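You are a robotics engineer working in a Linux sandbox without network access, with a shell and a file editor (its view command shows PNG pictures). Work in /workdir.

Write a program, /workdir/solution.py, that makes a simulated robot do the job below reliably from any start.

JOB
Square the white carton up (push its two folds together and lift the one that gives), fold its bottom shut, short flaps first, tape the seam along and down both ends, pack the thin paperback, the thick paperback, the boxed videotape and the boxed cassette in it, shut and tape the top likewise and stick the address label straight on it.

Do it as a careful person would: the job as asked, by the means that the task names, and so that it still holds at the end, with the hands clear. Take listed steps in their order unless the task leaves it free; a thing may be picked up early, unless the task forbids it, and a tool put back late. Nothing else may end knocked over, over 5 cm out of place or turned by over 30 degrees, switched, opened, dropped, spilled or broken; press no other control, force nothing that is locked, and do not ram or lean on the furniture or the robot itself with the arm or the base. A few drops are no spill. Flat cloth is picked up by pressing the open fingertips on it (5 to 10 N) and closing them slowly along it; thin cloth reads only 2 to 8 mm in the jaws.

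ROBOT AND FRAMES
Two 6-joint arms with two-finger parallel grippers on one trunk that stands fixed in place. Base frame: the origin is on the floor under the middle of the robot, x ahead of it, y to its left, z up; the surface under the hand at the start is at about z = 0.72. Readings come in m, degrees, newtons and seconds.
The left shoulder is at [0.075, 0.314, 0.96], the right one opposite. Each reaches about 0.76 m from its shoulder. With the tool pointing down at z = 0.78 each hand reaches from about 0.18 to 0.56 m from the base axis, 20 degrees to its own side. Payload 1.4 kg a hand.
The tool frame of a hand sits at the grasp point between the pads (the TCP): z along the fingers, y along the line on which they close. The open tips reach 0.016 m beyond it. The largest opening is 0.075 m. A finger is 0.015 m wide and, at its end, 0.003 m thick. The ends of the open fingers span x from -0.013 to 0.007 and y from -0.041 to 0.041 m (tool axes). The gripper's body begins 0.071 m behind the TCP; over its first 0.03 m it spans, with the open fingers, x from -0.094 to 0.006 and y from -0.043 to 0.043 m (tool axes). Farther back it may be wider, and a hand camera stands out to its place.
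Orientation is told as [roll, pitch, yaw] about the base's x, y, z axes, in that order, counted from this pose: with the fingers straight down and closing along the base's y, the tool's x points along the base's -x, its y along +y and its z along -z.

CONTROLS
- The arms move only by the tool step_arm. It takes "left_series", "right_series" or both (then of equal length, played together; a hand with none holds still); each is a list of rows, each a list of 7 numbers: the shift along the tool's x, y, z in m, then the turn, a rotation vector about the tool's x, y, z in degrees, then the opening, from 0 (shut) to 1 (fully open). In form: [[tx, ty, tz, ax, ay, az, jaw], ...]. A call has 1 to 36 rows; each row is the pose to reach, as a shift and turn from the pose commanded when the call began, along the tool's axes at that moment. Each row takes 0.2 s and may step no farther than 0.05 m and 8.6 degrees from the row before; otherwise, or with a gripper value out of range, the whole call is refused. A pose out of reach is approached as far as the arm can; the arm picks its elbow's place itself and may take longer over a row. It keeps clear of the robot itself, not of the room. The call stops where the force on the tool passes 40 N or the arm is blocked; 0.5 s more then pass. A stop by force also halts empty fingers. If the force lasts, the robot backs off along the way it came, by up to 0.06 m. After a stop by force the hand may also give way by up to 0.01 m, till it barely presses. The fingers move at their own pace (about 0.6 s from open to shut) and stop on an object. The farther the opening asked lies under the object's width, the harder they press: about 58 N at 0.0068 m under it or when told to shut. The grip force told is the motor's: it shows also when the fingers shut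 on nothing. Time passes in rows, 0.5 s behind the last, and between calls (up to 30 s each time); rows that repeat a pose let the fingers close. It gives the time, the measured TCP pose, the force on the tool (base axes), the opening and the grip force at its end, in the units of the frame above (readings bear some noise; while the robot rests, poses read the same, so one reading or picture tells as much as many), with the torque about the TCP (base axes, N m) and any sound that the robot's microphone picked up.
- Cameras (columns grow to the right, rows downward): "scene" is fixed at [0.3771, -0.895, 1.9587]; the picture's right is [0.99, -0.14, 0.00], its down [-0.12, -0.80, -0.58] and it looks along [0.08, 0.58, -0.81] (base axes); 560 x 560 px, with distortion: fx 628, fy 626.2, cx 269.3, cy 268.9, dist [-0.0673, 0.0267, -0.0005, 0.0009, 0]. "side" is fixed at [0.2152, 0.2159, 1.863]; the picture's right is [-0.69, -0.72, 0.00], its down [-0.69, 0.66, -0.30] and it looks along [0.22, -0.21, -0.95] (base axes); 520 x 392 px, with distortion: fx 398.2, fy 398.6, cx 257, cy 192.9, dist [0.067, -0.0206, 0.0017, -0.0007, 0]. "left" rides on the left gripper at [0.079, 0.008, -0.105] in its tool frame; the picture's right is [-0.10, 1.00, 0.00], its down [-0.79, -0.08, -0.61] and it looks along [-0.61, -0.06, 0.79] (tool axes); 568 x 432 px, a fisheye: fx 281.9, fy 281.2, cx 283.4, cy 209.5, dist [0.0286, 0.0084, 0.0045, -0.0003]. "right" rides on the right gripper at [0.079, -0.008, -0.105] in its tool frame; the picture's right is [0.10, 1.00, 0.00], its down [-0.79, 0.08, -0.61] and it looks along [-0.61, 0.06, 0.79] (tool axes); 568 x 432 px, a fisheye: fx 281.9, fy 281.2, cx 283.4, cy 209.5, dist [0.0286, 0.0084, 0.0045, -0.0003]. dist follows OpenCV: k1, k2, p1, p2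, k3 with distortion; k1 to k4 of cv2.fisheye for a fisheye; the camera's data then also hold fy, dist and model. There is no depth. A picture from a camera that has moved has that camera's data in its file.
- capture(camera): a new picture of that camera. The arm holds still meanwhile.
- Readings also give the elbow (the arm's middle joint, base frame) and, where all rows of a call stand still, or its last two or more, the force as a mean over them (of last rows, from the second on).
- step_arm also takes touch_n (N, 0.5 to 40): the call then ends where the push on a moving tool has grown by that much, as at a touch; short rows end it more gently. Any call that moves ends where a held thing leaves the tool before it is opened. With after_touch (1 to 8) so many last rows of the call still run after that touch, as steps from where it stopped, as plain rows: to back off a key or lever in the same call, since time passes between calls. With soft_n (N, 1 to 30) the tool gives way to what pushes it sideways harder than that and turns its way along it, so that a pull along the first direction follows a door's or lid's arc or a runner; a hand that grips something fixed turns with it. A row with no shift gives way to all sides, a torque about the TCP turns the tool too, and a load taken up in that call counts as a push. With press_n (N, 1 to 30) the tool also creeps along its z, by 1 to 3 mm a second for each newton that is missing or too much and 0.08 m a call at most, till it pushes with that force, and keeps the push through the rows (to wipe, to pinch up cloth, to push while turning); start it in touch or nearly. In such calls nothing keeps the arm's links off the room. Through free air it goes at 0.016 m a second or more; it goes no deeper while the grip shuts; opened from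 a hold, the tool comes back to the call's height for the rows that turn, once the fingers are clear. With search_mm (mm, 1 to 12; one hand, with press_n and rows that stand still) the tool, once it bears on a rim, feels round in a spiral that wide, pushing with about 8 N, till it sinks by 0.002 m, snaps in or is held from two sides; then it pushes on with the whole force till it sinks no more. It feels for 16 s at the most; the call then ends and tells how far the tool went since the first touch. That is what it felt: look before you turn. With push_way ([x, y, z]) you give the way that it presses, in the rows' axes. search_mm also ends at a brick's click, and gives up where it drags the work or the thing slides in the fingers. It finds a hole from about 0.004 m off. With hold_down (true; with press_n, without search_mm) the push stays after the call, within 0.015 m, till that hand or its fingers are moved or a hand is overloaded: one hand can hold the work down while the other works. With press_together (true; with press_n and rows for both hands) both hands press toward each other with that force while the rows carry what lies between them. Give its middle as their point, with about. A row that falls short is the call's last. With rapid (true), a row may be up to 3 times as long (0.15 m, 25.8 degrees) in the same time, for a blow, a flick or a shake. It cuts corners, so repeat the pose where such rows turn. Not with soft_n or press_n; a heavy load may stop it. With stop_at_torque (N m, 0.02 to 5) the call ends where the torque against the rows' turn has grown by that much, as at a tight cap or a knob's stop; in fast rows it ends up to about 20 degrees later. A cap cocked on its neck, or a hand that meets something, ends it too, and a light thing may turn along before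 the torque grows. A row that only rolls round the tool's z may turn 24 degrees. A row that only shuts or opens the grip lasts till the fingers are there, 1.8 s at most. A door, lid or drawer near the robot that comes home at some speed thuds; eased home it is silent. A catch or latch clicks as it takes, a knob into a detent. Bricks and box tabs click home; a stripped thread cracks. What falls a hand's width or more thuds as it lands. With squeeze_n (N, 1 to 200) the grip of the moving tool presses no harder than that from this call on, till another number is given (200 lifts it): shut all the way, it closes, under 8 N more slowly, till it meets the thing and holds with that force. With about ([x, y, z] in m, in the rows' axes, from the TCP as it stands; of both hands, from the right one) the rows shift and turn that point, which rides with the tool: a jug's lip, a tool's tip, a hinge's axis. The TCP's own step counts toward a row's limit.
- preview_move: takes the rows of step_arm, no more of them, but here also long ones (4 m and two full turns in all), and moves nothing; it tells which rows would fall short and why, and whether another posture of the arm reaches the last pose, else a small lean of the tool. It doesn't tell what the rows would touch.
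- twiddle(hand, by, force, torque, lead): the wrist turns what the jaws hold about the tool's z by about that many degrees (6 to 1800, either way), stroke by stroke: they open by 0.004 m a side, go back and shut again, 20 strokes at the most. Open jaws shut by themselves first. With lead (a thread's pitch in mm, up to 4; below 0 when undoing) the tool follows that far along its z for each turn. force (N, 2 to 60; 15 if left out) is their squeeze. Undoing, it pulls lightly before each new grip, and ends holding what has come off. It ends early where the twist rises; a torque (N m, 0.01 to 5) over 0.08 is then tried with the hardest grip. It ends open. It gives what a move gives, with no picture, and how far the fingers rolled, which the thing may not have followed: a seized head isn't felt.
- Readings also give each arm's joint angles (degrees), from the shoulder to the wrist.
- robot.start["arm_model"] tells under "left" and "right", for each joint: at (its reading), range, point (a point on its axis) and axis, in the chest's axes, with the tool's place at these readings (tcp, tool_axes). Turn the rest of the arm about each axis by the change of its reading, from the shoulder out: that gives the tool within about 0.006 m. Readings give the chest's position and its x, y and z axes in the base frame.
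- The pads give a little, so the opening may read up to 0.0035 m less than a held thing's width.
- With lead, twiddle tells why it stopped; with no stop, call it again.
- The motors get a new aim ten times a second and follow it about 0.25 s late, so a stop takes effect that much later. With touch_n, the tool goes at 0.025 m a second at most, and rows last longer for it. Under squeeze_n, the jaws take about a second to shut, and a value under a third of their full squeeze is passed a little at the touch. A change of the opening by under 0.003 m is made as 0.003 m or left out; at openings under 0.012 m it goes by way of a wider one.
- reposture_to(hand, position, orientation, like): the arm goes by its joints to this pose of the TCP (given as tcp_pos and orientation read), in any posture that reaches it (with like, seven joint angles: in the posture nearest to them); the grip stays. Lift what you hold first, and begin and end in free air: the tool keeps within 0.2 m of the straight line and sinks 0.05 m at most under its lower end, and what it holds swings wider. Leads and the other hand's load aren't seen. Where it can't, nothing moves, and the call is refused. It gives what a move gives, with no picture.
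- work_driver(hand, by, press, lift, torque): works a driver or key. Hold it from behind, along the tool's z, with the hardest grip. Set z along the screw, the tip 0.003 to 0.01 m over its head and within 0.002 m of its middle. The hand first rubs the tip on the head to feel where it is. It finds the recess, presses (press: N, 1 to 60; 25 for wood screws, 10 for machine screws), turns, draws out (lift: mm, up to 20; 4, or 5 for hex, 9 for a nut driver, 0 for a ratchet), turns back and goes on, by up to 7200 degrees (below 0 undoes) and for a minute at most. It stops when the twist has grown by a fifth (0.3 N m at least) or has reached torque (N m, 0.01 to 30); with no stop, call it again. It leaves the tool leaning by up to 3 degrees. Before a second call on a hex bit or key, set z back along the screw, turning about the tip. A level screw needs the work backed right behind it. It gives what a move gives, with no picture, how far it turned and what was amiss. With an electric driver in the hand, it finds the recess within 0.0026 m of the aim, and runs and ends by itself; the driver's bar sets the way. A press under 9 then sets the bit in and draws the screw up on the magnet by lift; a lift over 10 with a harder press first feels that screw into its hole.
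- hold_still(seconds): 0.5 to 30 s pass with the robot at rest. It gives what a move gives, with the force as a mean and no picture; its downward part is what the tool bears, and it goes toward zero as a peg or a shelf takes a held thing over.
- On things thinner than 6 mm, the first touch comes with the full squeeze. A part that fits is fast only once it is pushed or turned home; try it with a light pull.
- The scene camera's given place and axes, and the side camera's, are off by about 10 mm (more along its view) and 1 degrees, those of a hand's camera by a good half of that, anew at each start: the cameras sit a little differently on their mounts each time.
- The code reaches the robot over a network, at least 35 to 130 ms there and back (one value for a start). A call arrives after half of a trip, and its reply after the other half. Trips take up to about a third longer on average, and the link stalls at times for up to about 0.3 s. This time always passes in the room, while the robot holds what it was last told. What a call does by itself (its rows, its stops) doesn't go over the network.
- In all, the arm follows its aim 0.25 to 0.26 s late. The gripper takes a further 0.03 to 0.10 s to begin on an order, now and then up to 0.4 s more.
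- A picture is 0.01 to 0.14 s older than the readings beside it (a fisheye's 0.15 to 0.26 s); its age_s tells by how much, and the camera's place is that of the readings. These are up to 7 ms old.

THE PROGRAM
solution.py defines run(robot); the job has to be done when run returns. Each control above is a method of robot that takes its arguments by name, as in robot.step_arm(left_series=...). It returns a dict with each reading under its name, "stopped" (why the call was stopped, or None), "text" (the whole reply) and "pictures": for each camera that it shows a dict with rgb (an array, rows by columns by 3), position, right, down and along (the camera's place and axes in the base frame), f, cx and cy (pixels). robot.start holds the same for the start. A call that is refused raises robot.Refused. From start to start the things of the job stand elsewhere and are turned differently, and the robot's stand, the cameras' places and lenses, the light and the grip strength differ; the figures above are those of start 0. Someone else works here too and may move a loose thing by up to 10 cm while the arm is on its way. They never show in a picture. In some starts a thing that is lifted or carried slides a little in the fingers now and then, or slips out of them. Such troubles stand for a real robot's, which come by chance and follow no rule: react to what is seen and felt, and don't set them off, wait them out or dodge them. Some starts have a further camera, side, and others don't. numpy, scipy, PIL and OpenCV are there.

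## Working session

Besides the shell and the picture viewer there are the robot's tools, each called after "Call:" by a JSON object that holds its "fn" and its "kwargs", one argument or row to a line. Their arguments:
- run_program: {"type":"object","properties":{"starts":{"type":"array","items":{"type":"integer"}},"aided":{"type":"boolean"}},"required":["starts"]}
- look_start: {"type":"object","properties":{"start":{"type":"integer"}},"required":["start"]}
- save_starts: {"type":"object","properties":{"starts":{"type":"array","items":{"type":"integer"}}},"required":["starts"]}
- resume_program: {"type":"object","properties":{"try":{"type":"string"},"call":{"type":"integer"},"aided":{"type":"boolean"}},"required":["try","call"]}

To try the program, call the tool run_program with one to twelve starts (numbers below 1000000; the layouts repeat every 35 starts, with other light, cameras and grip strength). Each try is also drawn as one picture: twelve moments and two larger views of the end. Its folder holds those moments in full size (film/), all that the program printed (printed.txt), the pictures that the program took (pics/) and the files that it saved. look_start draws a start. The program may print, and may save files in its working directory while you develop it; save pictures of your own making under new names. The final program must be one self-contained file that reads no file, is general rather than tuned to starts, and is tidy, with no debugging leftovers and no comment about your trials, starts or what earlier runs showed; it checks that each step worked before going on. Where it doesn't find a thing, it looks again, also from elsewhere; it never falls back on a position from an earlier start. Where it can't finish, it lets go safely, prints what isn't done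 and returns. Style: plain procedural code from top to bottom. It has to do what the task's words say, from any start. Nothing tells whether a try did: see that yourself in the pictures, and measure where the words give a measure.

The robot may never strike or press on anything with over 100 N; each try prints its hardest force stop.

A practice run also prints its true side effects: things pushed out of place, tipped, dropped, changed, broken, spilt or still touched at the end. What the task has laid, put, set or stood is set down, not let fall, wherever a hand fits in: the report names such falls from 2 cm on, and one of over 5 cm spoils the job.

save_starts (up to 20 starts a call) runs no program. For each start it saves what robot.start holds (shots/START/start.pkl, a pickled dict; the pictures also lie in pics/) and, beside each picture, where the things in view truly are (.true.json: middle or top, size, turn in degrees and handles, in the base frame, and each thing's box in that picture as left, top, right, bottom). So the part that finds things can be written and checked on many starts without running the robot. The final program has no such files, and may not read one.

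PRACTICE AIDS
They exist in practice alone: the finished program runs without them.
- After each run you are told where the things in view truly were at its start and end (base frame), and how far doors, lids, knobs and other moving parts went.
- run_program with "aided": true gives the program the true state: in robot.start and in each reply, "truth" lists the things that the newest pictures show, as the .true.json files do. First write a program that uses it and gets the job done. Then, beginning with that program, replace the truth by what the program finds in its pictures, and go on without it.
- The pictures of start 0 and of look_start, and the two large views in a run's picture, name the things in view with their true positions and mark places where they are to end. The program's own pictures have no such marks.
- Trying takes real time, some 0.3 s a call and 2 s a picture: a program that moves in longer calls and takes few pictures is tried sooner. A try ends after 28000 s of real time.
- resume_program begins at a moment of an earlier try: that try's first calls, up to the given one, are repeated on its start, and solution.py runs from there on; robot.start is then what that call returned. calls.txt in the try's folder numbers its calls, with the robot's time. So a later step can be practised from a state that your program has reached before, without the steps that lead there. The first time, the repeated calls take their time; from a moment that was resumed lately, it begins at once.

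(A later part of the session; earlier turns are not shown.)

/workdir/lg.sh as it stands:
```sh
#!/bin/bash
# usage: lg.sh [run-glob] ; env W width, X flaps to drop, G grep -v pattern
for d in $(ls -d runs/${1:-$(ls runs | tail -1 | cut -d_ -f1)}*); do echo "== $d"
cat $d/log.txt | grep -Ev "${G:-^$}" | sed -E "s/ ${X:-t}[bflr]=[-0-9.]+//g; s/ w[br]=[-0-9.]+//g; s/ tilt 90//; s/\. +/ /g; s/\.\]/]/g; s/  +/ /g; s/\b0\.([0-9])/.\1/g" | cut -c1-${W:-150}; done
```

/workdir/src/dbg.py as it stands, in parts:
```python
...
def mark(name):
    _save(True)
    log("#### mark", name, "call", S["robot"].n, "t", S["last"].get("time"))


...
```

Call:
{"fn": "run_program", "kwargs": {
  "starts": [0,1,2,3],
  "aided": true
}}

```text
start 0: the program crashed; ended at 340 s after 202 calls; force stops 0; side effects: post gun is still touched; post carton back bottom is still touched; picture: runs/085_start0/film.png
truly, at the start (base frame, m): white carton middle [0.461, 0.038, 0.722], turned -67.0 degrees; thin paperback middle [0.429, 0.401, 0.782], turned -59.0 degrees; white carton inside top [0.409, 0.016, 0.798], turned -67.0 degrees; thick paperback middle [0.457, 0.353, 0.783], turned -59.0 degrees; boxed videotape middle [0.488, 0.302, 0.78], turned -59.0 degrees; boxed cassette middle [0.515, 0.257, 0.763], turned -59.0 degrees; address label middle [0.405, -0.487, 0.803], turned -84.0 degrees; white carton front bottom flap middle [0.368, -0.002, 0.722], turned to 0.0 degrees (shut 90.0, open 0.0); white carton left bottom flap middle [0.358, 0.032, 0.728], turned to 0.0 degrees (shut 90.0, open 0.0); white carton back bottom flap middle [0.428, -0.14, 0.731], turned to 0.0 degrees (shut 90.0, open 0.0); white carton right bottom flap middle [0.445, -0.17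, 0.724], turned to -0.0 degrees (shut 90.0, open 0.0); white carton left wall middle [0.447, 0.071, 0.728], turned to 2.0 degrees (shut 90.0, open 0.0); white carton back wall middle [0.521, -0.099, 0.731], turned to 178.0 degrees (shut 90.0, open 0.0); white carton right wall middle [0.535, -0.132, 0.724], turned to 2.0 degrees (shut 90.0, open 0.0); blue tape gun middle [0.454, -0.339, 0.757], turned 8.0 degrees; order rack middle [0.472, 0.329, 0.735], turned -59.0 degrees
truly, at the end (base frame, m): white carton middle [0.249, 0.096, 0.859], turned -68.0 degrees; thin paperback middle [0.429, 0.401, 0.782], turned -59.0 degrees; white carton inside top [0.32, 0.124, 0.916], turned -68.0 degrees; thick paperback middle [0.457, 0.353, 0.783], turned -59.0 degrees; boxed videotape middle [0.488, 0.302, 0.78], turned -59.0 degrees; boxed cassette middle [0.515, 0.257, 0.763], turned -59.0 degrees; address label middle [0.405, -0.487, 0.803], turned -84.0 degrees; white carton back bottom flap middle [0.359, 0.132, 0.922], turned to 90.3 degrees (shut 90.0, open 0.0); white carton right bottom flap middle [0.35, 0.053, 0.918], turned to 90.0 degrees (shut 90.0, open 0.0); blue tape gun middle [0.291, 0.133, 1.077], turned -54.0 degrees; white carton back wall middle [0.394, 0.146, 0.859], turned to 92.6 degrees (shut 90.0, open 0.0); white carton right wall middle [0.363, 0.017, 0.859], turned to 87.4 degrees (shut 90.0, open 0.0); white carton front bottom flap middle [0.284, 0.11, 0.922], turned to 90.2 degrees (shut 90.0, open 0.0); white carton left bottom flap middle [0.293, 0.189, 0.918], turned to 90.0 degrees (shut 90.0, open 0.0); white carton back top flap middle [0.394, 0.146, 0.758], turned to -0.2 degrees (shut 90.0, open 0.0); white carton right top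 flap middle [0.363, 0.017, 0.761], turned to 0.1 degrees (shut 90.0, open 0.0)
truly, parts that move: white carton front bottom flap turns from 90 (shut) to 0 (open) degrees: 0 at the start, -4.4 to 90.3 on the way, 90.2 at the end; white carton left bottom flap turns from 90 (shut) to 0 (open) degrees: 0 at the start, 0 to 108.4 on the way, 90 at the end; white carton back bottom flap turns from 90 (shut) to 0 (open) degrees: 0 at the start, -16.7 to 90.3 on the way, 90.3 at the end; white carton right bottom flap turns from 90 (shut) to 0 (open) degrees: -0 at the start, -1.8 to 119.4 on the way, 90 at the end; white carton left wall turns from 90 (shut) to 0 (open) degrees: 2 at the start, 2 to 135.1 on the way, 87.4 at the end; white carton back wall turns from 90 (shut) to 0 (open) degrees: 178 at the start, 45 to 178 on the way, 92.6 at the end; white carton right wall turns from 90 (shut) to 0 (open) degrees: 2 at the start, 2 to 135.1 on the way, 87.4 at the end; white carton left top flap turns from 90 (shut) to 0 (open) degrees: 0 at the start, 0 to 0.1 on the way, 0.1 at the end
Traceback (most recent call last):
  File "solution.py", line 2065, in run
    stage()
    ~~~~~^^
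  File "solution.py", line 1488, in tape_seam
    roll((0.112, 0.028, 24, 0, 0), (0.138, 0.022, 48, 0, 0), (0.14, -0.014, 64, 0, 0), step=0.015)
    ~~~~^^^^^^^^^^^^^^^^^^^^^^^^^^^^^^^^^^^^^^^^^^^^^^^^^^^^^^^^^^^^^^^^^^^^^^^^^^^^^^^^^^^^^^^^^^
  File "solution.py", line 1442, in roll
    raise Trouble("the tape gun was stopped: " + reply["stopped"])
<run_path>.Trouble: the tape gun was stopped: out of reach

start 1: the program ran to its end; ended at 952 s after 615 calls; force stops 0; side effects: none; picture: runs/085_start1/film.png
truly, at the start (base frame, m): white carton middle [0.446, 0.051, 0.722], turned -84.0 degrees; thin paperback middle [0.518, 0.333, 0.782], turned 118.0 degrees; white carton inside top [0.389, 0.045, 0.798], turned -84.0 degrees; thick paperback middle [0.491, 0.382, 0.783], turned 118.0 degrees; boxed videotape middle [0.463, 0.435, 0.78], turned 118.0 degrees; boxed cassette middle [0.438, 0.481, 0.763], turned 118.0 degrees; address label middle [0.443, -0.47, 0.803], turned -72.0 degrees; white carton back bottom flap middle [0.361, -0.108, 0.731], turned to 0.0 degrees (shut 90.0, open 0.0); white carton front bottom flap middle [0.345, 0.041, 0.722], turned to 0.0 degrees (shut 90.0, open 0.0); white carton right bottom flap middle [0.368, -0.143, 0.724], turned to -0.0 degrees (shut 90.0, open 0.0); white carton left bottom flap middle [0.345, 0.076, 0.728], turned to 0.0 degrees (shut 90.0, open 0.0); white carton back wall middle [0.461, -0.098, 0.731], turned to 178.0 degrees (shut 90.0, open 0.0); white carton right wall middle [0.465, -0.133, 0.724], turned to 2.0 degrees (shut 90.0, open 0.0); white carton left wall middle [0.442, 0.086, 0.728], turned to 2.0 degrees (shut 90.0, open 0.0); white carton back top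 flap middle [0.562, -0.087, 0.731], turned to 0.0 degrees (shut 90.0, open 0.0); order rack middle [0.478, 0.407, 0.735], turned 118.0 degrees
truly, at the end (base frame, m): white carton middle [0.503, 0.074, 0.785], turned -101.0 degrees; address label middle [0.408, 0.096, 0.85], turned -12.0 degrees; white carton back top flap middle [0.39, 0.095, 0.848], turned to 90.1 degrees (shut 90.0, open 0.0); white carton left top flap middle [0.441, 0.16, 0.844], turned to 89.8 degrees (shut 90.0, open 0.0); white carton back wall middle [0.352, 0.102, 0.785], turned to 90.1 degrees (shut 90.0, open 0.0); white carton front top flap middle [0.466, 0.081, 0.848], turned to 90.1 degrees (shut 90.0, open 0.0); white carton left wall middle [0.448, 0.198, 0.785], turned to 89.9 degrees (shut 90.0, open 0.0); white carton right top flap middle [0.414, 0.016, 0.844], turned to 89.8 degrees (shut 90.0, open 0.0); white carton right wall middle [0.407, -0.022, 0.785], turned to 89.9 degrees (shut 90.0, open 0.0); blue tape gun middle [0.463, -0.315, 0.757], turned 19.0 degrees; taping board middle [0.485, -0.386, 0.724], turned -72.0 degrees; order rack middle [0.478, 0.407, 0.735], turned 118.0 degrees; label feeder middle [0.469, -0.462, 0.765], turned -72.0 degrees
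truly, parts that move: white carton back bottom flap turns from 90 (shut) to 0 (open) degrees: 0 at the start, -16.8 to 90.3 on the way, 90 at the end; white carton front bottom flap turns from 90 (shut) to 0 (open) degrees: 0 at the start, -1.5 to 90.3 on the way, 90.1 at the end; white carton right bottom flap turns from 90 (shut) to 0 (open) degrees: -0 at the start, -0 to 122.3 on the way, 89.7 at the end; white carton left bottom flap turns from 90 (shut) to 0 (open) degrees: 0 at the start, 0 to 111.6 on the way, 89.7 at the end; white carton back wall turns from 90 (shut) to 0 (open) degrees: 178 at the start, 45 to 178 on the way, 90.1 at the end; white carton right wall turns from 90 (shut) to 0 (open) degrees: 2 at the start, 2 to 135.1 on the way, 89.9 at the end; white carton left wall turns from 90 (shut) to 0 (open) degrees: 2 at the start, 2 to 135.1 on the way, 89.9 at the end; white carton back top flap turns from 90 (shut) to 0 (open) degrees: 0 at the start, -3.6 to 90.3 on the way, 90.1 at the end

start 2: the program crashed; ended at 204 s after 135 calls; force stops 3, the hardest at 47 N; side effects: none; picture: runs/085_start2/film.png
truly, at the start (base frame, m): white carton middle [0.394, 0.095, 0.722], turned -90.0 degrees; thin paperback middle [0.353, 0.474, 0.782], turned -88.0 degrees; white carton inside top [0.337, 0.095, 0.798], turned -90.0 degrees; thick paperback middle [0.356, 0.418, 0.783], turned -88.0 degrees; boxed videotape middle [0.358, 0.359, 0.78], turned -88.0 degrees; boxed cassette middle [0.361, 0.306, 0.763], turned -88.0 degrees; address label middle [0.345, -0.398, 0.803], turned -90.0 degrees; blue tape gun middle [0.409, -0.256, 0.757], turned 2.0 degrees; label feeder middle [0.371, -0.398, 0.765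], turned -90.0 degrees; taping board middle [0.41, -0.33, 0.724], turned -90.0 degrees; white carton right wall middle [0.394, -0.09, 0.724], turned to 2.0 degrees (shut 90.0, open 0.0); white carton right top flap middle [0.492, -0.09, 0.724], turned to -0.0 degrees (shut 90.0, open 0.0); white carton right bottom flap middle [0.297, -0.09, 0.724], turned to -0.0 degrees (shut 90.0, open 0.0); white carton back wall middle [0.394, -0.055, 0.731], turned to 178.0 degrees (shut 90.0, open 0.0); order rack middle [0.357, 0.39, 0.735], turned -88.0 degrees; white carton back top flap middle [0.496, -0.055, 0.731], turned to 0.0 degrees (shut 90.0, open 0.0)
truly, at the end (base frame, m): white carton middle [0.416, 0.103, 0.722], turned -109.0 degrees; thin paperback middle [0.353, 0.474, 0.782], turned -88.0 degrees; white carton inside top [0.362, 0.122, 0.798], turned -109.0 degrees; thick paperback middle [0.356, 0.418, 0.783], turned -88.0 degrees; boxed videotape middle [0.358, 0.359, 0.78], turned -88.0 degrees; boxed cassette middle [0.361, 0.306, 0.763], turned -88.0 degrees; address label middle [0.345, -0.398, 0.803], turned -90.0 degrees; white carton left bottom flap middle [0.335, 0.168, 0.728], turned to 0.0 degrees (shut 90.0, open 0.0); blue tape gun middle [0.409, -0.256, 0.757], turned 2.0 degrees; white carton front bottom flap middle [0.32, 0.136, 0.722], turned to 0.1 degrees (shut 90.0, open 0.0); white carton left wall middle [0.427, 0.137, 0.728], turned to 2.0 degrees (shut 90.0, open 0.0); white carton right wall middle [0.356, -0.072, 0.724], turned to 2.0 degrees (shut 90.0, open 0.0); label feeder middle [0.371, -0.398, 0.765], turned -90.0 degrees; white carton right bottom flap middle [0.264, -0.04, 0.724], turned to 0.0 degrees (shut 90.0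, open 0.0); white carton back wall middle [0.367, -0.038, 0.731], turned to 178.0 degrees (shut 90.0, open 0.0); taping board middle [0.41, -0.33, 0.724], turned -90.0 degrees
truly, parts that move: white carton right wall turns from 90 (shut) to 0 (open) degrees: 2 at the start, 2 to 2 on the way, 2 at the end; white carton right top flap turns from 90 (shut) to 0 (open) degrees: -0 at the start, -0 to 0.1 on the way, 0.1 at the end; white carton right bottom flap turns from 90 (shut) to 0 (open) degrees: -0 at the start, -0 to -0 on the way, 0 at the end; white carton back wall turns from 90 (shut) to 0 (open) degrees: 178 at the start, 178 to 178 on the way, 178 at the end; white carton back top flap turns from 90 (shut) to 0 (open) degrees: 0 at the start, 0 to 0 on the way, 0 at the end; white carton back bottom flap turns from 90 (shut) to 0 (open) degrees: 0 at the start, 0 to 0 on the way, 0 at the end; white carton front bottom flap turns from 90 (shut) to 0 (open) degrees: 0 at the start, 0 to 0.1 on the way, 0.1 at the end; white carton left bottom flap turns from 90 (shut) to 0 (open) degrees: 0 at the start, 0 to 0 on the way, 0 at the end
Traceback (most recent call last):
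  File "solution.py", line 2065, in run
    stage()
    ~~~~~^^
  File "solution.py", line 1114, in square_up
    raise Trouble("the carton is not squared up")
<run_path>.Trouble: the carton is not squared up

start 3: the program ran to its end; ended at 906 s after 589 calls; force stops 1, the hardest at 41 N; side effects: post rack was pushed out of place; picture: runs/085_start3/film.png
truly, at the start (base frame, m): white carton middle [0.452, -0.087, 0.722], turned -86.0 degrees; thin paperback middle [0.428, 0.308, 0.782], turned -31.0 degrees; white carton inside top [0.395, -0.092, 0.798], turned -86.0 degrees; thick paperback middle [0.476, 0.28, 0.783], turned -31.0 degrees; boxed videotape middle [0.527, 0.249, 0.78], turned -31.0 degrees; boxed cassette middle [0.573, 0.223, 0.763], turned -31.0 degrees; address label middle [0.419, -0.56, 0.803], turned -85.0 degrees; white carton left bottom flap middle [0.352, -0.06, 0.728], turned to 0.0 degrees (shut 90.0, open 0.0); white carton front bottom flap middle [0.351, -0.095, 0.722], turned to 0.0 degrees (shut 90.0, open 0.0); white carton back bottom flap middle [0.362, -0.245, 0.731], turned to 0.0 degrees (shut 90.0, open 0.0); white carton left wall middle [0.449, -0.052, 0.728], turned to 2.0 degrees (shut 90.0, open 0.0); white carton back wall middle [0.463, -0.237, 0.731], turned to 178.0 degrees (shut 90.0, open 0.0); white carton left top flap middle [0.546, -0.045, 0.728], turned to 0.0 degrees (shut 90.0, open 0.0); white carton front top flap middle [0.553, -0.08, 0.722], turned to 0.0 degrees (shut 90.0, open 0.0); white carton back top flap middle [0.564, -0.229, 0.731], turned to 0.0 degrees (shut 90.0, open 0.0); order rack middle [0.5, 0.265, 0.735], turned -31.0 degrees
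truly, at the end (base frame, m): white carton middle [0.532, 0.115, 0.785], turned -80.0 degrees; address label middle [0.38, 0.135, 0.849], turned -51.0 degrees; white carton left top flap middle [0.444, 0.174, 0.844], turned to 89.9 degrees (shut 90.0, open 0.0); white carton back top flap middle [0.419, 0.095, 0.848], turned to 90.1 degrees (shut 90.0, open 0.0); white carton left wall middle [0.437, 0.212, 0.785], turned to 89.9 degrees (shut 90.0, open 0.0); white carton back wall middle [0.381, 0.088, 0.785], turned to 90.1 degrees (shut 90.0, open 0.0); white carton front top flap middle [0.495, 0.109, 0.848], turned to 90.2 degrees (shut 90.0, open 0.0); white carton right top flap middle [0.47, 0.029, 0.844], turned to 89.9 degrees (shut 90.0, open 0.0); white carton right wall middle [0.476, -0.008, 0.785], turned to 89.9 degrees (shut 90.0, open 0.0); blue tape gun middle [0.465, -0.414, 0.757], turned 8.0 degrees; order rack middle [0.552, 0.317, 0.735], turned -23.0 degrees; taping board middle [0.478, -0.487, 0.724], turned -85.0 degrees; label feeder middle [0.445, -0.558, 0.765], turned -85.0 degrees
truly, parts that move: white carton left bottom flap turns from 90 (shut) to 0 (open) degrees: 0 at the start, 0 to 107.9 on the way, 89.7 at the end; white carton front bottom flap turns from 90 (shut) to 0 (open) degrees: 0 at the start, -1.5 to 90.3 on the way, 90.1 at the end; white carton back bottom flap turns from 90 (shut) to 0 (open) degrees: 0 at the start, -13.9 to 90.3 on the way, 89.9 at the end; white carton left wall turns from 90 (shut) to 0 (open) degrees: 2 at the start, 2 to 135 on the way, 89.9 at the end; white carton back wall turns from 90 (shut) to 0 (open) degrees: 178 at the start, 45 to 178 on the way, 90.1 at the end; white carton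 left top flap turns from 90 (shut) to 0 (open) degrees: 0 at the start, 0 to 94.1 on the way, 89.9 at the end; white carton front top flap turns from 90 (shut) to 0 (open) degrees: 0 at the start, -8.4 to 90.3 on the way, 90.2 at the end; white carton back top flap turns from 90 (shut) to 0 (open) degrees: 0 at the start, -3.4 to 90.3 on the way, 90.1 at the end
```

```bash
cd /workdir; for d in $(ls -d runs/* | tail -4); do echo $d; grep -E "mark|!!" $d/log.txt | cut -c1-110 | sed 's/#### mark //; s/ call / /; s/ t .*//' | tr '\n' ';'; echo; done
```

```text
runs/085_start0
found 29;placed 46;square 69;   !! 72 step_arm stopped in row 3 (left hand): the held thing left the tool; the commanded pose is now t;stood 80;short 112;long 140;held 145;gun 173;hold 197;
runs/085_start1
found 29;placed 46;square 69;   !! 72 step_arm stopped in row 3 (left hand): the held thing left the tool; the commanded pose is now t;stood 80;short 113;long 141;held 146;gun 175;hold 199;taped 228;laid 239;turned 249;over 279;thin paperback 294;over 320;thick paperback 335;over 357;boxed videotape 372;over 391;boxed cassette 406;packed 406;short2 444;long2 472;held2 477;gun2 491;hold 515;taped2 544;gun back 560;facing 571;peeled 586;label 615;
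runs/085_start2
found 29;placed 46;   !! 53 step_arm stopped in row 7 (right hand): the force on the tool passed its limit at 40 N (the read;placed 64;placed 82;   !! 89 step_arm stopped in row 7 (right hand): the force on the tool passed its limit at 47 N (the read;placed 117;   !! 124 step_arm stopped in row 7 (right hand): the force on the tool passed its limit at 44 N (the rea;
runs/085_start3
found 29;placed 46;   !! 60 step_arm stopped in row 10 (right hand): the force on the tool passed its limit at 41 N (the rea;square 69;stood 79;short 111;long 139;held 144;gun 173;hold 197;taped 226;laid 237;turned 247;over 268;thin paperback 283;over 300;thick paperback 315;over 336;boxed videotape 351;over 368;boxed cassette 383;packed 383;short2 421;long2 449;held2 454;gun2 468;hold 492;taped2 521;gun back 536;   !! 541 step_arm stopped in row 11 (left hand): the arm was blocked (hand on something outside); the co;facing 547;peeled 561;label 589;
```

```bash
cd /workdir && W=175 G="heard" ./lg.sh 085_start0 | sed -n '8,200p'
```

```text
 room -.0164 [ .483 -.033 .72 ] -66.75
 slid to [ .437 -.0359 .72 ] -109.9305
 find flat carton [ .441 -.041] -108.4 .2
 room .0112 [ .441 -.0409 .72 ] -108.4305
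#### mark placed call 46 t 79.5
 T 40 t=95.8: C[.457, -.008, .722] yaw -106.0 tilt 0; bb=0 bf=.1 bl=0 br=.1 wl=41.4
 span .3513
 fit [ .4167 -.1093 .7996] -105.7858 87.6943 .8894
 T after t=125.2: C[.426, -.104, .722] yaw -106.0 tilt 0; bb=0 bf=.1 bl=-0 br=.1 wl=87.7
#### mark square call 69 t 125.2
 stand [ .03 40 28 ] .025 [ .455 -.025 .858] 132.0 .022
 !! call 72 step_arm stopped in row 3 (left hand): the held thing left the tool; the commanded pose is now the measured one
 width .0029
 [stood] t=146.8 n=80 at [456 -20 858] az 130.1 sh 84 fl [ 0 1 -1 -2] seen .77 | err [ 0 -0 -1] -2.0 | b-2 f0 l-0 l84 r0
#### mark stood call 80 t 146.8
 [creased 0] t=162.9 n=89 at [459 -22 858] az 130.3 sh 83 fl [23 4 -2 -2] seen .83 | err [-0 -0 -1] -.7 | b-2 f-1 l23 l83 r0
 [creased 2] t=175.2 n=97 at [466 -27 858] az 129.6 sh 83 fl [23 6 27 -6] seen .79 | err [ 0 -0 -1] -.5 | b-4 f-1 l23 l83 r25
 [bear] t=181.5 n=101 at [468 -28 858] az 127.9 sh 87 fl [104 -3 24 -0] seen .91 | err [ 0 0 -1] -.1 | b-4 f-1 l103 l88 r26
 l tip [65 11 -7] err [-30 -7 55] rerr [-5 14 -2] F [ 3 1 18] w .0
 [pressed] t=188.4 n=104 at [468 -26 858] az 128.7 sh 87 fl [103 -3 110 -2] seen .92 | err [ 0 -1 -1] .7 | b-4 f-1 l103 l88 r119
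 r tip [-47 5 -23] err [ -4 -14 11] rerr [-4 0 -0] F [2 4 3] w .0451
 [slid] t=191.0 n=107 at [468 -27 858] az 127.8 sh 88 fl [105 -4 110 -4] seen .92 | err [-0 -1 -1] -.3 | b-4 f-1 l103 l88 r96
 r tip [-12 14 -7] err [-10 -4 -1] rerr [-1 1 -0] F [-3 -7 2] w .0749
 [plugged] t=195.4 n=112 at [466 -25 858] az 126.8 sh 88 fl [105 1 110 -1] seen .90 | err [ 0 -1 -1] -.2 | b-4 f-1 l104 l87 r108
 r tip [ -2 21 -23] err [-7 -1 0] rerr [-0 1 -0] F [-0 -3 3] w .0749
#### mark short call 112 t 195.4
 [76] t=224.0 n=121 at [466 -25 858] az 126.8 sh 88 fl [105 1 110 -1] seen .90 | err [ 2 -6 -1] -.2 | b75 f-1 l88 l87 r89
 [creased] t=227.1 n=125 at [483 -23 858] az 125.9 sh 88 fl [86 -1 88 42] seen .80 | err [-1 -0 -1] -2.2 | b42 f-1 l84 l87 r88
 [76] t=253.5 n=136 at [440 -15 858] az 138.0 sh 89 fl [91 76 88 36] seen .85 | err [ 1 1 -1] 3.0 | b36 f75 l89 l88 r88
 [creased] t=256.7 n=140 at [431 -37 858] az 134.9 sh 89 fl [89 44 88 36] seen .86 | err [-2 -0 -1] -.1 | b36 f43 l88 l88 r87
#### mark long call 140 t 256.7
 [held] t=263.6 n=145 at [432 -36 857] az 134.6 sh 90 fl [90 87 90 87] seen .84 | err [-1 -2 -2] -.5 | b90 f90 l90 l89 r90
 l tip [48 1 4] err [-57 -4 61] rerr [-1 18 -0] F [-1 -0 17] w .0439
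#### mark held call 145 t 263.6
 parking [-.2027 .0033 32.5254] .02
 find gun [ .351 -.372] 6.8 .29
 G taken n 153 handle [ 354 -371 757] 7.0 0 w .0218 grip [18 0 -5] true [14 0 -5] rot [-0 -0 -.4] err [-1 -0 2] q [-11 39 110 32 90 -17]
 G carried .025 n 156 handle [ 252 -428 783] 38.0 6 w .0218 grip [18 0 -5] true [12 3 -4] rot [-.1 -5.7 -1.8] err [-7 2 0] q [-22 19 137 27 90 -58]
 G laid n 160 handle [ 263 -426 757] 38.0 0 w .0449 grip [18 0 -5] true [ 9 -4 92] rot [-0 -.9 -.2] err [ 5 -2 -3] q [-22 7 130 43 90 -60]
 find gun [ .26 -.427] 37.3 .26
 G taken n 168 handle [ 262 -425 757] 38.0 0 w .0218 grip [40 0 -5] true [38 1 -5] rot [ 0 0 -.3] err [-3 1 -1] q [-35 21 144 16 89 108]
 G lifted n 173 handle [ 261 -426 855] 38.0 1 w .0218 grip [40 0 -5] true [37 -0 -5] rot [ 0 -0 .2] err [-2 -2 -2] q [-34 2 135 43 90 109]
#### mark gun call 173 t 295.5
 R 176 [-145 -55 -64 0 0] is [-144 4 -53] [-142 2 -52] beta -66 trim [-1 -2 -2] carton [1 2 2] -45.0
 R 178 [-126 -55 -64 4 0] is [-127 -0 -56] [-125 -1 -55] beta -65 trim [-1 -2 -1] carton [1 2 2] -45.0
 R 180 [-126 -25 -64 4 0] is [-127 -1 -28] [-125 -3 -26] beta -64 trim [-1 -2 1] carton [1 2 2] -45.0
 R 182 [-126 3 -62 4 0] is [-118 6 13] [-116 6 13] beta -65 trim [-1 -6 -6] carton [1 2 2] -45.0
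 R 184 [-108 30 0 0 0] is [-111 -6 26] [-110 -8 18] beta 0 trim [ 1 -2 -4] carton [2 1 2] -45.0
 R 186 [-108 16 0 0 -4] is [-121 4 5] [-123 3 -1] beta 3 trim [ 9 -4 -4] carton [2 1 2] -45.0
 R 188 [-70 16 3 0 -4] is [-119 3 6] [-120 3 -2] beta 12 trim [17 -7 -4] carton [3 1 3] -45.0
 R 190 [-30 16 3 0 -4] is [-70 1 2] [-75 0 -5] beta 13 trim [20 -8 -4] carton [53 3 2] -48.0
 R 192 [15 16 3 0 -4] is [-37 3 3] [-42 3 -5] beta 15 trim [ 20 -10 -4] carton [86 3 2] -48.0
 side hold [ .091 144.5677 60.5791 -53.6356] .0288
 [hold] t=330.3 n=197 at [378 13 858] az 133.7 sh 91 fl [90 87 90 87] seen .22 | err [-78 -2 -2] -.3 | b90 f90 l90 l89 r90
 l tip [ 22 -59 7] err [-12 18 37] rerr [ 7 8 -4] F [ 3 -3 19] w .0
#### mark hold call 197 t 330.3
 R 199 [60 16 12 0 -4] is [-19 30 -4] [-29 25 -9] beta 30 trim [ 20 -18 -4] carton [105 -1 2] -53.0
 R 201 [110 16 20 0 -4] is [22 38 3] [12 36 1] beta 40 trim [ 20 -20 -4] carton [155 -28 2] -68.0
```

View /workdir/runs/085_start0/film.png

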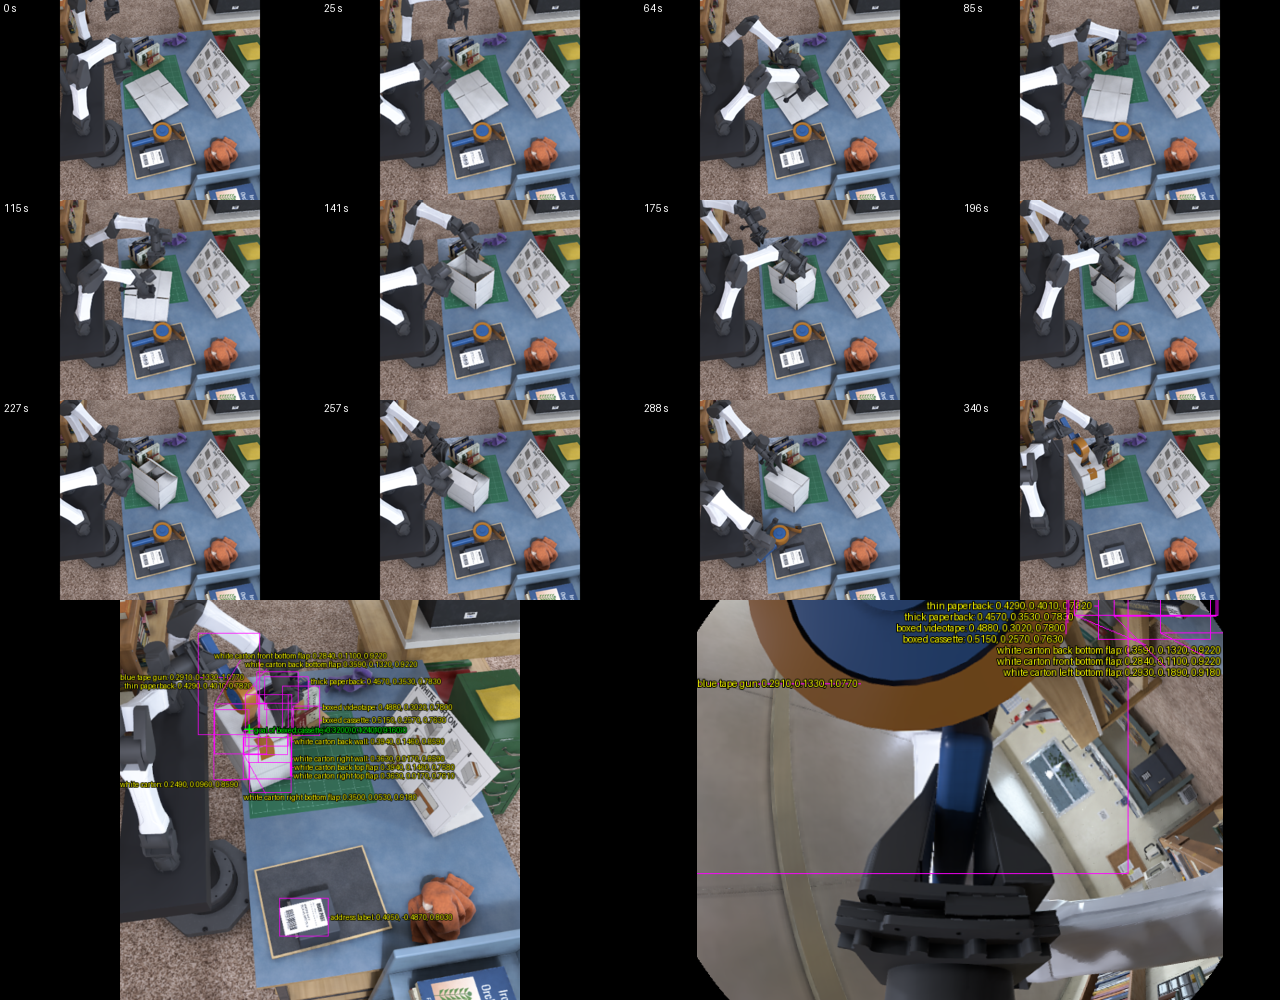

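```bash
cd /workdir && W=175 G="heard" ./lg.sh 085_start2 | sed -n '7,200p'; W=190 G="heard|   L |   R |in hand|hover|^\[" ./lg.sh 085_start3 | sed -n '7,200p' | grep -vE "^ +[lr] (tip|p=)|creased|\[76|bear|pressed|slid\]|plugged|G (lifted|carried|laid)"
```

```text
#### mark found call 29 t 39.2
 room -.0161 [.39 .024 .72 ] -89.5
 slid to [.3907 .0443 .72 ] -110.152
 find flat carton [.4 .042] -109.4 .17
 room .0063 [.3997 .0423 .72 ] -109.402
#### mark placed call 46 t 76.8
 !! call 53 step_arm stopped in row 7 (right hand): the force on the tool passed its limit at 40 N (the readings are from after the stop); the commanded pose is now the me
 T 40 t=93.0: C[.419, .104, .722] yaw -109.0 tilt 0; bf=.1 bl=0 br=0 wl=2
 span .2864
 find flat carton [.391 .039] -108.7 .19
 room .009 [.3907 .0393 .72 ] -108.652
#### mark placed call 64 t 103.5
 T 40 t=119.7: C[.419, .104, .722] yaw -109.0 tilt 0; bf=.1 bl=0 br=0 wl=2
 span .284
 find flat carton [.394 .037] -108.9 .26
 room .0078 [.3937 .0373 .72 ] -108.902
#### mark placed call 82 t 129.8
 !! call 89 step_arm stopped in row 7 (right hand): the force on the tool passed its limit at 47 N (the readings are from after the stop); the commanded pose is now the me
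 T 40 t=145.9: C[.417, .099, .722] yaw -109.0 tilt 0; bf=.1 bl=0 br=0 wl=2
 span .285
 find flat carton [.392 .032] -109.2 .26
 room .004 [.3917 .0323 .72 ] -109.152
 slid to [.3907 .0443 .72 ] -110.152
 find flat carton [.394 .046] -109.4 .26
 room .0111 [.3937 .0463 .72 ] -109.402
#### mark placed call 117 t 177.0
 !! call 124 step_arm stopped in row 7 (right hand): the force on the tool passed its limit at 44 N (the readings are from after the stop); the commanded pose is now the me
 T 40 t=193.6: C[.416, .103, .722] yaw -109.0 tilt 0; bf=.1 bl=0 br=0 wl=2
 span .286
 find flat carton [.39 .037] -109.2 .24
#### mark found call 29 t 38.7
 room -.0293 [ .446 -.158 .72 ] -84.75
 slid to [ .4021 -.1187 .72 ] -101.7217
 find flat carton [ .406 -.128] -100.7 .17
 room .0063 [ .4061 -.1277 .72 ] -100.7217
#### mark placed call 46 t 81.0
 T 40 t=96.2: C[.422, -.096, .723] yaw -99.0 tilt 1; bb=0 bl=0 br=-0 wl=41.1
 span .3495
 !! call 60 step_arm stopped in row 10 (right hand): the force on the tool passed its limit at 41 N (the readings are from after the stop); the commanded pose is now the m
 fit [ .3883 -.2016 .7987] -100.1512 91.509 .8656
 T after t=126.2: C[.397, -.206, .722] yaw -100.0 tilt 0; bb=0 bf=.1 bl=-0 br=-0 wl=90.8
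#### mark square call 69 t 126.2
 stand [ .03 40 28 ] .025 [ .455 -.025 .858] 132.0 .0019
 width .0082
 [stood] t=151.2 n=79 at [460 -20 858] az 131.1 sh 90 fl [ 1 1 1 -2] seen .80 | err [-1 -2 -1] -.4 | b-2 f0 l-0 l88 r-0
#### mark stood call 79 t 151.2
#### mark short call 111 t 200.1
#### mark long call 139 t 261.5
 [held] t=268.4 n=144 at [434 -31 858] az 136.7 sh 88 fl [90 90 90 89] seen .92 | err [ 1 -1 -2] .1 | b90 f90 l90 l88 r90
#### mark held call 144 t 268.4
 parking [-.2027 -.0042 35 ] .02
 find gun [ .37 -.438] 6.8 .31
 G taken n 152 handle [ 372 -439 757] 7.0 0 w .0218 grip [17 0 -4] true [15 1 -4] rot [ 0 -.1 .2] err [-4 2 -0] q [-19 44 99 38 90 -26]
 find gun [ .269 -.503] 40.2 .27
 G taken n 168 handle [ 270 -502 757] 40.0 0 w .0218 grip [40 0 -5] true [38 -1 -5] rot [ 0 -.1 .3] err [-4 -2 1] q [-45 28 129 23 89 94]
#### mark gun call 173 t 302.4
 side hold [ .079 145.6646 60.8723 -52.627 ] .0332
 [hold] t=336.6 n=197 at [432 -34 858] az 137.4 sh 88 fl [90 89 90 91] seen .94 | err [-0 0 -1] .8 | b90 f90 l90 l88 r90
#### mark hold call 197 t 336.6
 [off] t=388.6 n=226 at [434 -36 859] az 137.2 sh 88 fl [90 88 90 94] seen .80 | err [ 1 0 -1] -.3 | b90 f90 l90 l88 r90
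#### mark taped call 226 t 388.6
 carry [ .45 -.025 84.716 32.48 77.687 .094 38.397 68.168 .274] .0163
 [squeezed] t=403.0 n=229 at [434 -36 859] az 137.2 sh 88 fl [90 88 90 94] seen .80 | err [-0 2 -2] -1.3 | b90 f90 l90 l88 r90
 [carried] t=419.4 n=237 at [445 -21 801] az -95.0 sh 92 fl [4 3 6 1] seen .75 | err [0 2 4] -.5 tilt 180 | f90 l88
#### mark laid call 237 t 419.4
 stand [ .0205 34.4684 28.1466] .0229 [ .455 -.025 .7865] 132.0 .0434
 width .0082
 [stood] t=442.9 n=247 at [463 -29 789] az 131.1 sh 93 fl [2 3 4 5] seen .81 | err [ 1 -1 3] -.4 | l88
#### mark turned call 247 t 442.9
 find rack [.485 .269] -120.0 .68
 gripped thin paperback .0197 [-1 -0 -1] [-0 0 0]
 [before] t=458.6 n=264 at [462 -30 788] az 131.3 sh 93 fl [2 2 4 3] seen .91 | err [ 1 -0 3] -.3 | l88
 I lifted n=264: [400 290 928] y-60.0 t89
 I over n=268: thin [ -7 -20 292] y-2 t89
#### mark over call 268 t 465.8
 I low n=276: thin [-14 -29 61] y-46 t90
 I off n=282: thin [-14 -29 53] y-7 t90
 [after] t=480.6 n=282 at [462 -30 788] az 131.3 sh 93 fl [2 2 4 3] seen .91 | err [ 1 -0 3] -.3 | b90 f90 l88 r90
 inside [ -8 -31 -68] 0 .5136
#### mark thin paperback call 283 t 482.6
 gripped thick paperback .0298 [-1 -1 0] [-0 0 0]
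 [before] t=495.6 n=296 at [463 -30 787] az 131.3 sh 93 fl [1 2 2 3] seen .87 | err [ 0 -1 2] -.2 | l88
 I lifted n=296: [450 265 930] y-70.0 t90
 I over n=300: thick [ -8 12 293] y-0 t90
#### mark over call 300 t 503.1
 I low n=308: thin [-15 -56 54] y-89 t86 thick [-13 -28 58] y-30 t90
 I off n=314: thin [-16 -54 53] y-12 t90 thick [-13 -29 54] y-16 t90
 [after] t=518.2 n=314 at [463 -30 787] az 131.3 sh 93 fl [1 2 2 3] seen .87 | err [0 1 2] -.2 | b90 l90 l88 r90
 inside [ -6 -33 -68] 0 .4222
#### mark thick paperback call 315 t 520.5
 find rack [.487 .268] -119.8 .46
 gripped boxed videotape .0267 [-0 1 0] [-0 -0 0]
 [before] t=535.6 n=332 at [464 -30 787] az 131.8 sh 93 fl [1 2 2 3] seen .84 | err [ 0 -0 2] .3 | l88
 I lifted n=332: [504 236 932] y-17.0 t90
 I over n=336: boxed [ -3 18 291] y0 t90
#### mark over call 336 t 543.1
 I low n=344: thin [-16 -59 55] y-90 t85 thick [-14 -35 56] y-90 t85 boxed [-6 -2 58] y-44 t89
 I off n=350: thin [-17 -59 54] y-13 t90 thick [-15 -34 55] y-15 t90 boxed [-10 -2 52] y-28 t90
 [after] t=558.0 n=350 at [464 -30 787] az 131.8 sh 93 fl [1 2 2 3] seen .84 | err [1 3 2] -.7 | b90 l90 l88 r90
 inside [ -7 -4 -70] 0 .5996
#### mark boxed videotape call 351 t 560.1
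 gripped boxed cassette .0163 [ 0 -0 -1] [ 0 -0 0]
 [before] t=572.4 n=364 at [468 -29 787] az 133.3 sh 92 fl [1 2 2 3] seen .85 | err [ 0 -0 1] .8 | l90 l88
 I lifted n=364: [549 213 914] y-36.0 t89
 I over n=368: boxed [-20 40 258] y-43 t78
#### mark over call 368 t 578.2
 I low n=376: thin [-17 -55 54] y-15 t90 thick [-14 -30 55] y-18 t90 boxed [-8 2 53] y90 t89 boxed [-46 54 52] y88 t77
 I off n=382: thin [-17 -54 54] y-9 t90 thick [-14 -28 55] y-11 t90 boxed [-9 2 53] y-20 t90 boxed [-48 64 35] y-0 t90
 [after] t=592.2 n=382 at [468 -29 787] az 133.3 sh 92 fl [1 2 2 3] seen .85 | err [ 0 -2 1] -.2 | b90 l90 r90
 inside [-53 58 -88] -6 .5205
#### mark boxed cassette call 383 t 594.0
#### mark packed call 383 t 594.0
 [packed] t=597.2 n=388 at [468 -31 787] az 132.7 sh 93 fl [1 1 2 3] seen .85 | err [-1 -0 2] -.8 | b-1 f1 l0 l88 r-2
#### mark short2 call 421 t 646.0
#### mark long2 call 449 t 706.8
 [held] t=713.7 n=454 at [438 -29 787] az 128.4 sh 91 fl [90 92 90 89] seen .93 | err [ 0 -1 2] -.1 | b90 f90 l90 l90 r90
#### mark held2 call 454 t 713.7
 find gun [ .267 -.503] 40.2 .26
 G taken n 463 handle [ 268 -504 757] 40.0 0 w .0218 grip [39 0 -5] true [39 -1 -5] rot [ 0 -.1 .3] err [-2 -0 2] q [-46 28 129 23 88 93]
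#### mark gun2 call 468 t 728.3
 side hold [ .0939 155.8399 56.4804 -76.682 ] .011
 [hold] t=760.0 n=492 at [437 -29 787] az 128.9 sh 90 fl [90 92 90 89] seen .94 | err [ 1 -0 2] .4 | b90 f90 l90 l90 r90
#### mark hold call 492 t 760.0
 [off] t=808.3 n=521 at [433 -6 788] az 137.3 sh 92 fl [90 91 90 89] seen .26 | err [-63 -2 3] -1.3 | b90 f90 l90 l90 r90
#### mark taped2 call 521 t 808.3
 find gun [ .269 -.505] 41.8 .25
 G taken n 529 handle [ 268 -507 757] 41.0 0 w .0218 grip [17 0 -2] true [19 -1 -2] rot [ 0 -.1 .3] err [-2 -0 2] q [-32 30 125 26 90 -74]
#### mark gun back call 536 t 825.0
 carry [ .409 -.018 85.882 40.248 42.354 -.467 31.954 42.641 .102] .0186
 [squeezed] t=836.3 n=539 at [433 -6 788] az 137.3 sh 92 fl [90 91 90 89] seen .26 | err [-60 -1 3] -1.3 | b90 f90 l90 l90 r90
 !! call 541 step_arm stopped in row 11 (left hand): the arm was blocked (hand on something outside); the commanded pose is now the measured one
 [carried] t=849.4 n=547 at [375 9 788] az 77.5 sh 92 fl [90 89 90 90] seen .18 | err [-92 -6 3] -59.0 | b90 f90 l90 l90 r90
#### mark facing call 547 t 849.4
 find label [ .421 -.56 ] 5.2 .24
 label (array([ .421, -.56 , .72 ]), 5.25)
 A 551 [ 413 -557 803] yaw 5.0 tilt 0 [.076, .114, .0] [.802, .804] {}
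 pinch [28 0] .022
 A 561 [ 412 -565 907] yaw 5.0 tilt 43 [.076, .114, .0] [.87, .944] {}
#### mark peeled call 561 t 865.6
 A 575 [-8 21 4] yaw -1.3798 tilt 1 [.076, .114, .0] [.849, .869] {}
 [labelled] t=905.7 n=589 at [337 5 788] az 84.1 sh 93 fl [90 91 90 91] seen .13 | err [-127 94 3] -16.4 | b90 f90 l90 l90 r90
 A 589 [135 -17 -6] yaw -45.0985 tilt 0 [.076, .114, .0] [.847, .851] {}
#### mark label call 589 t 905.7
```

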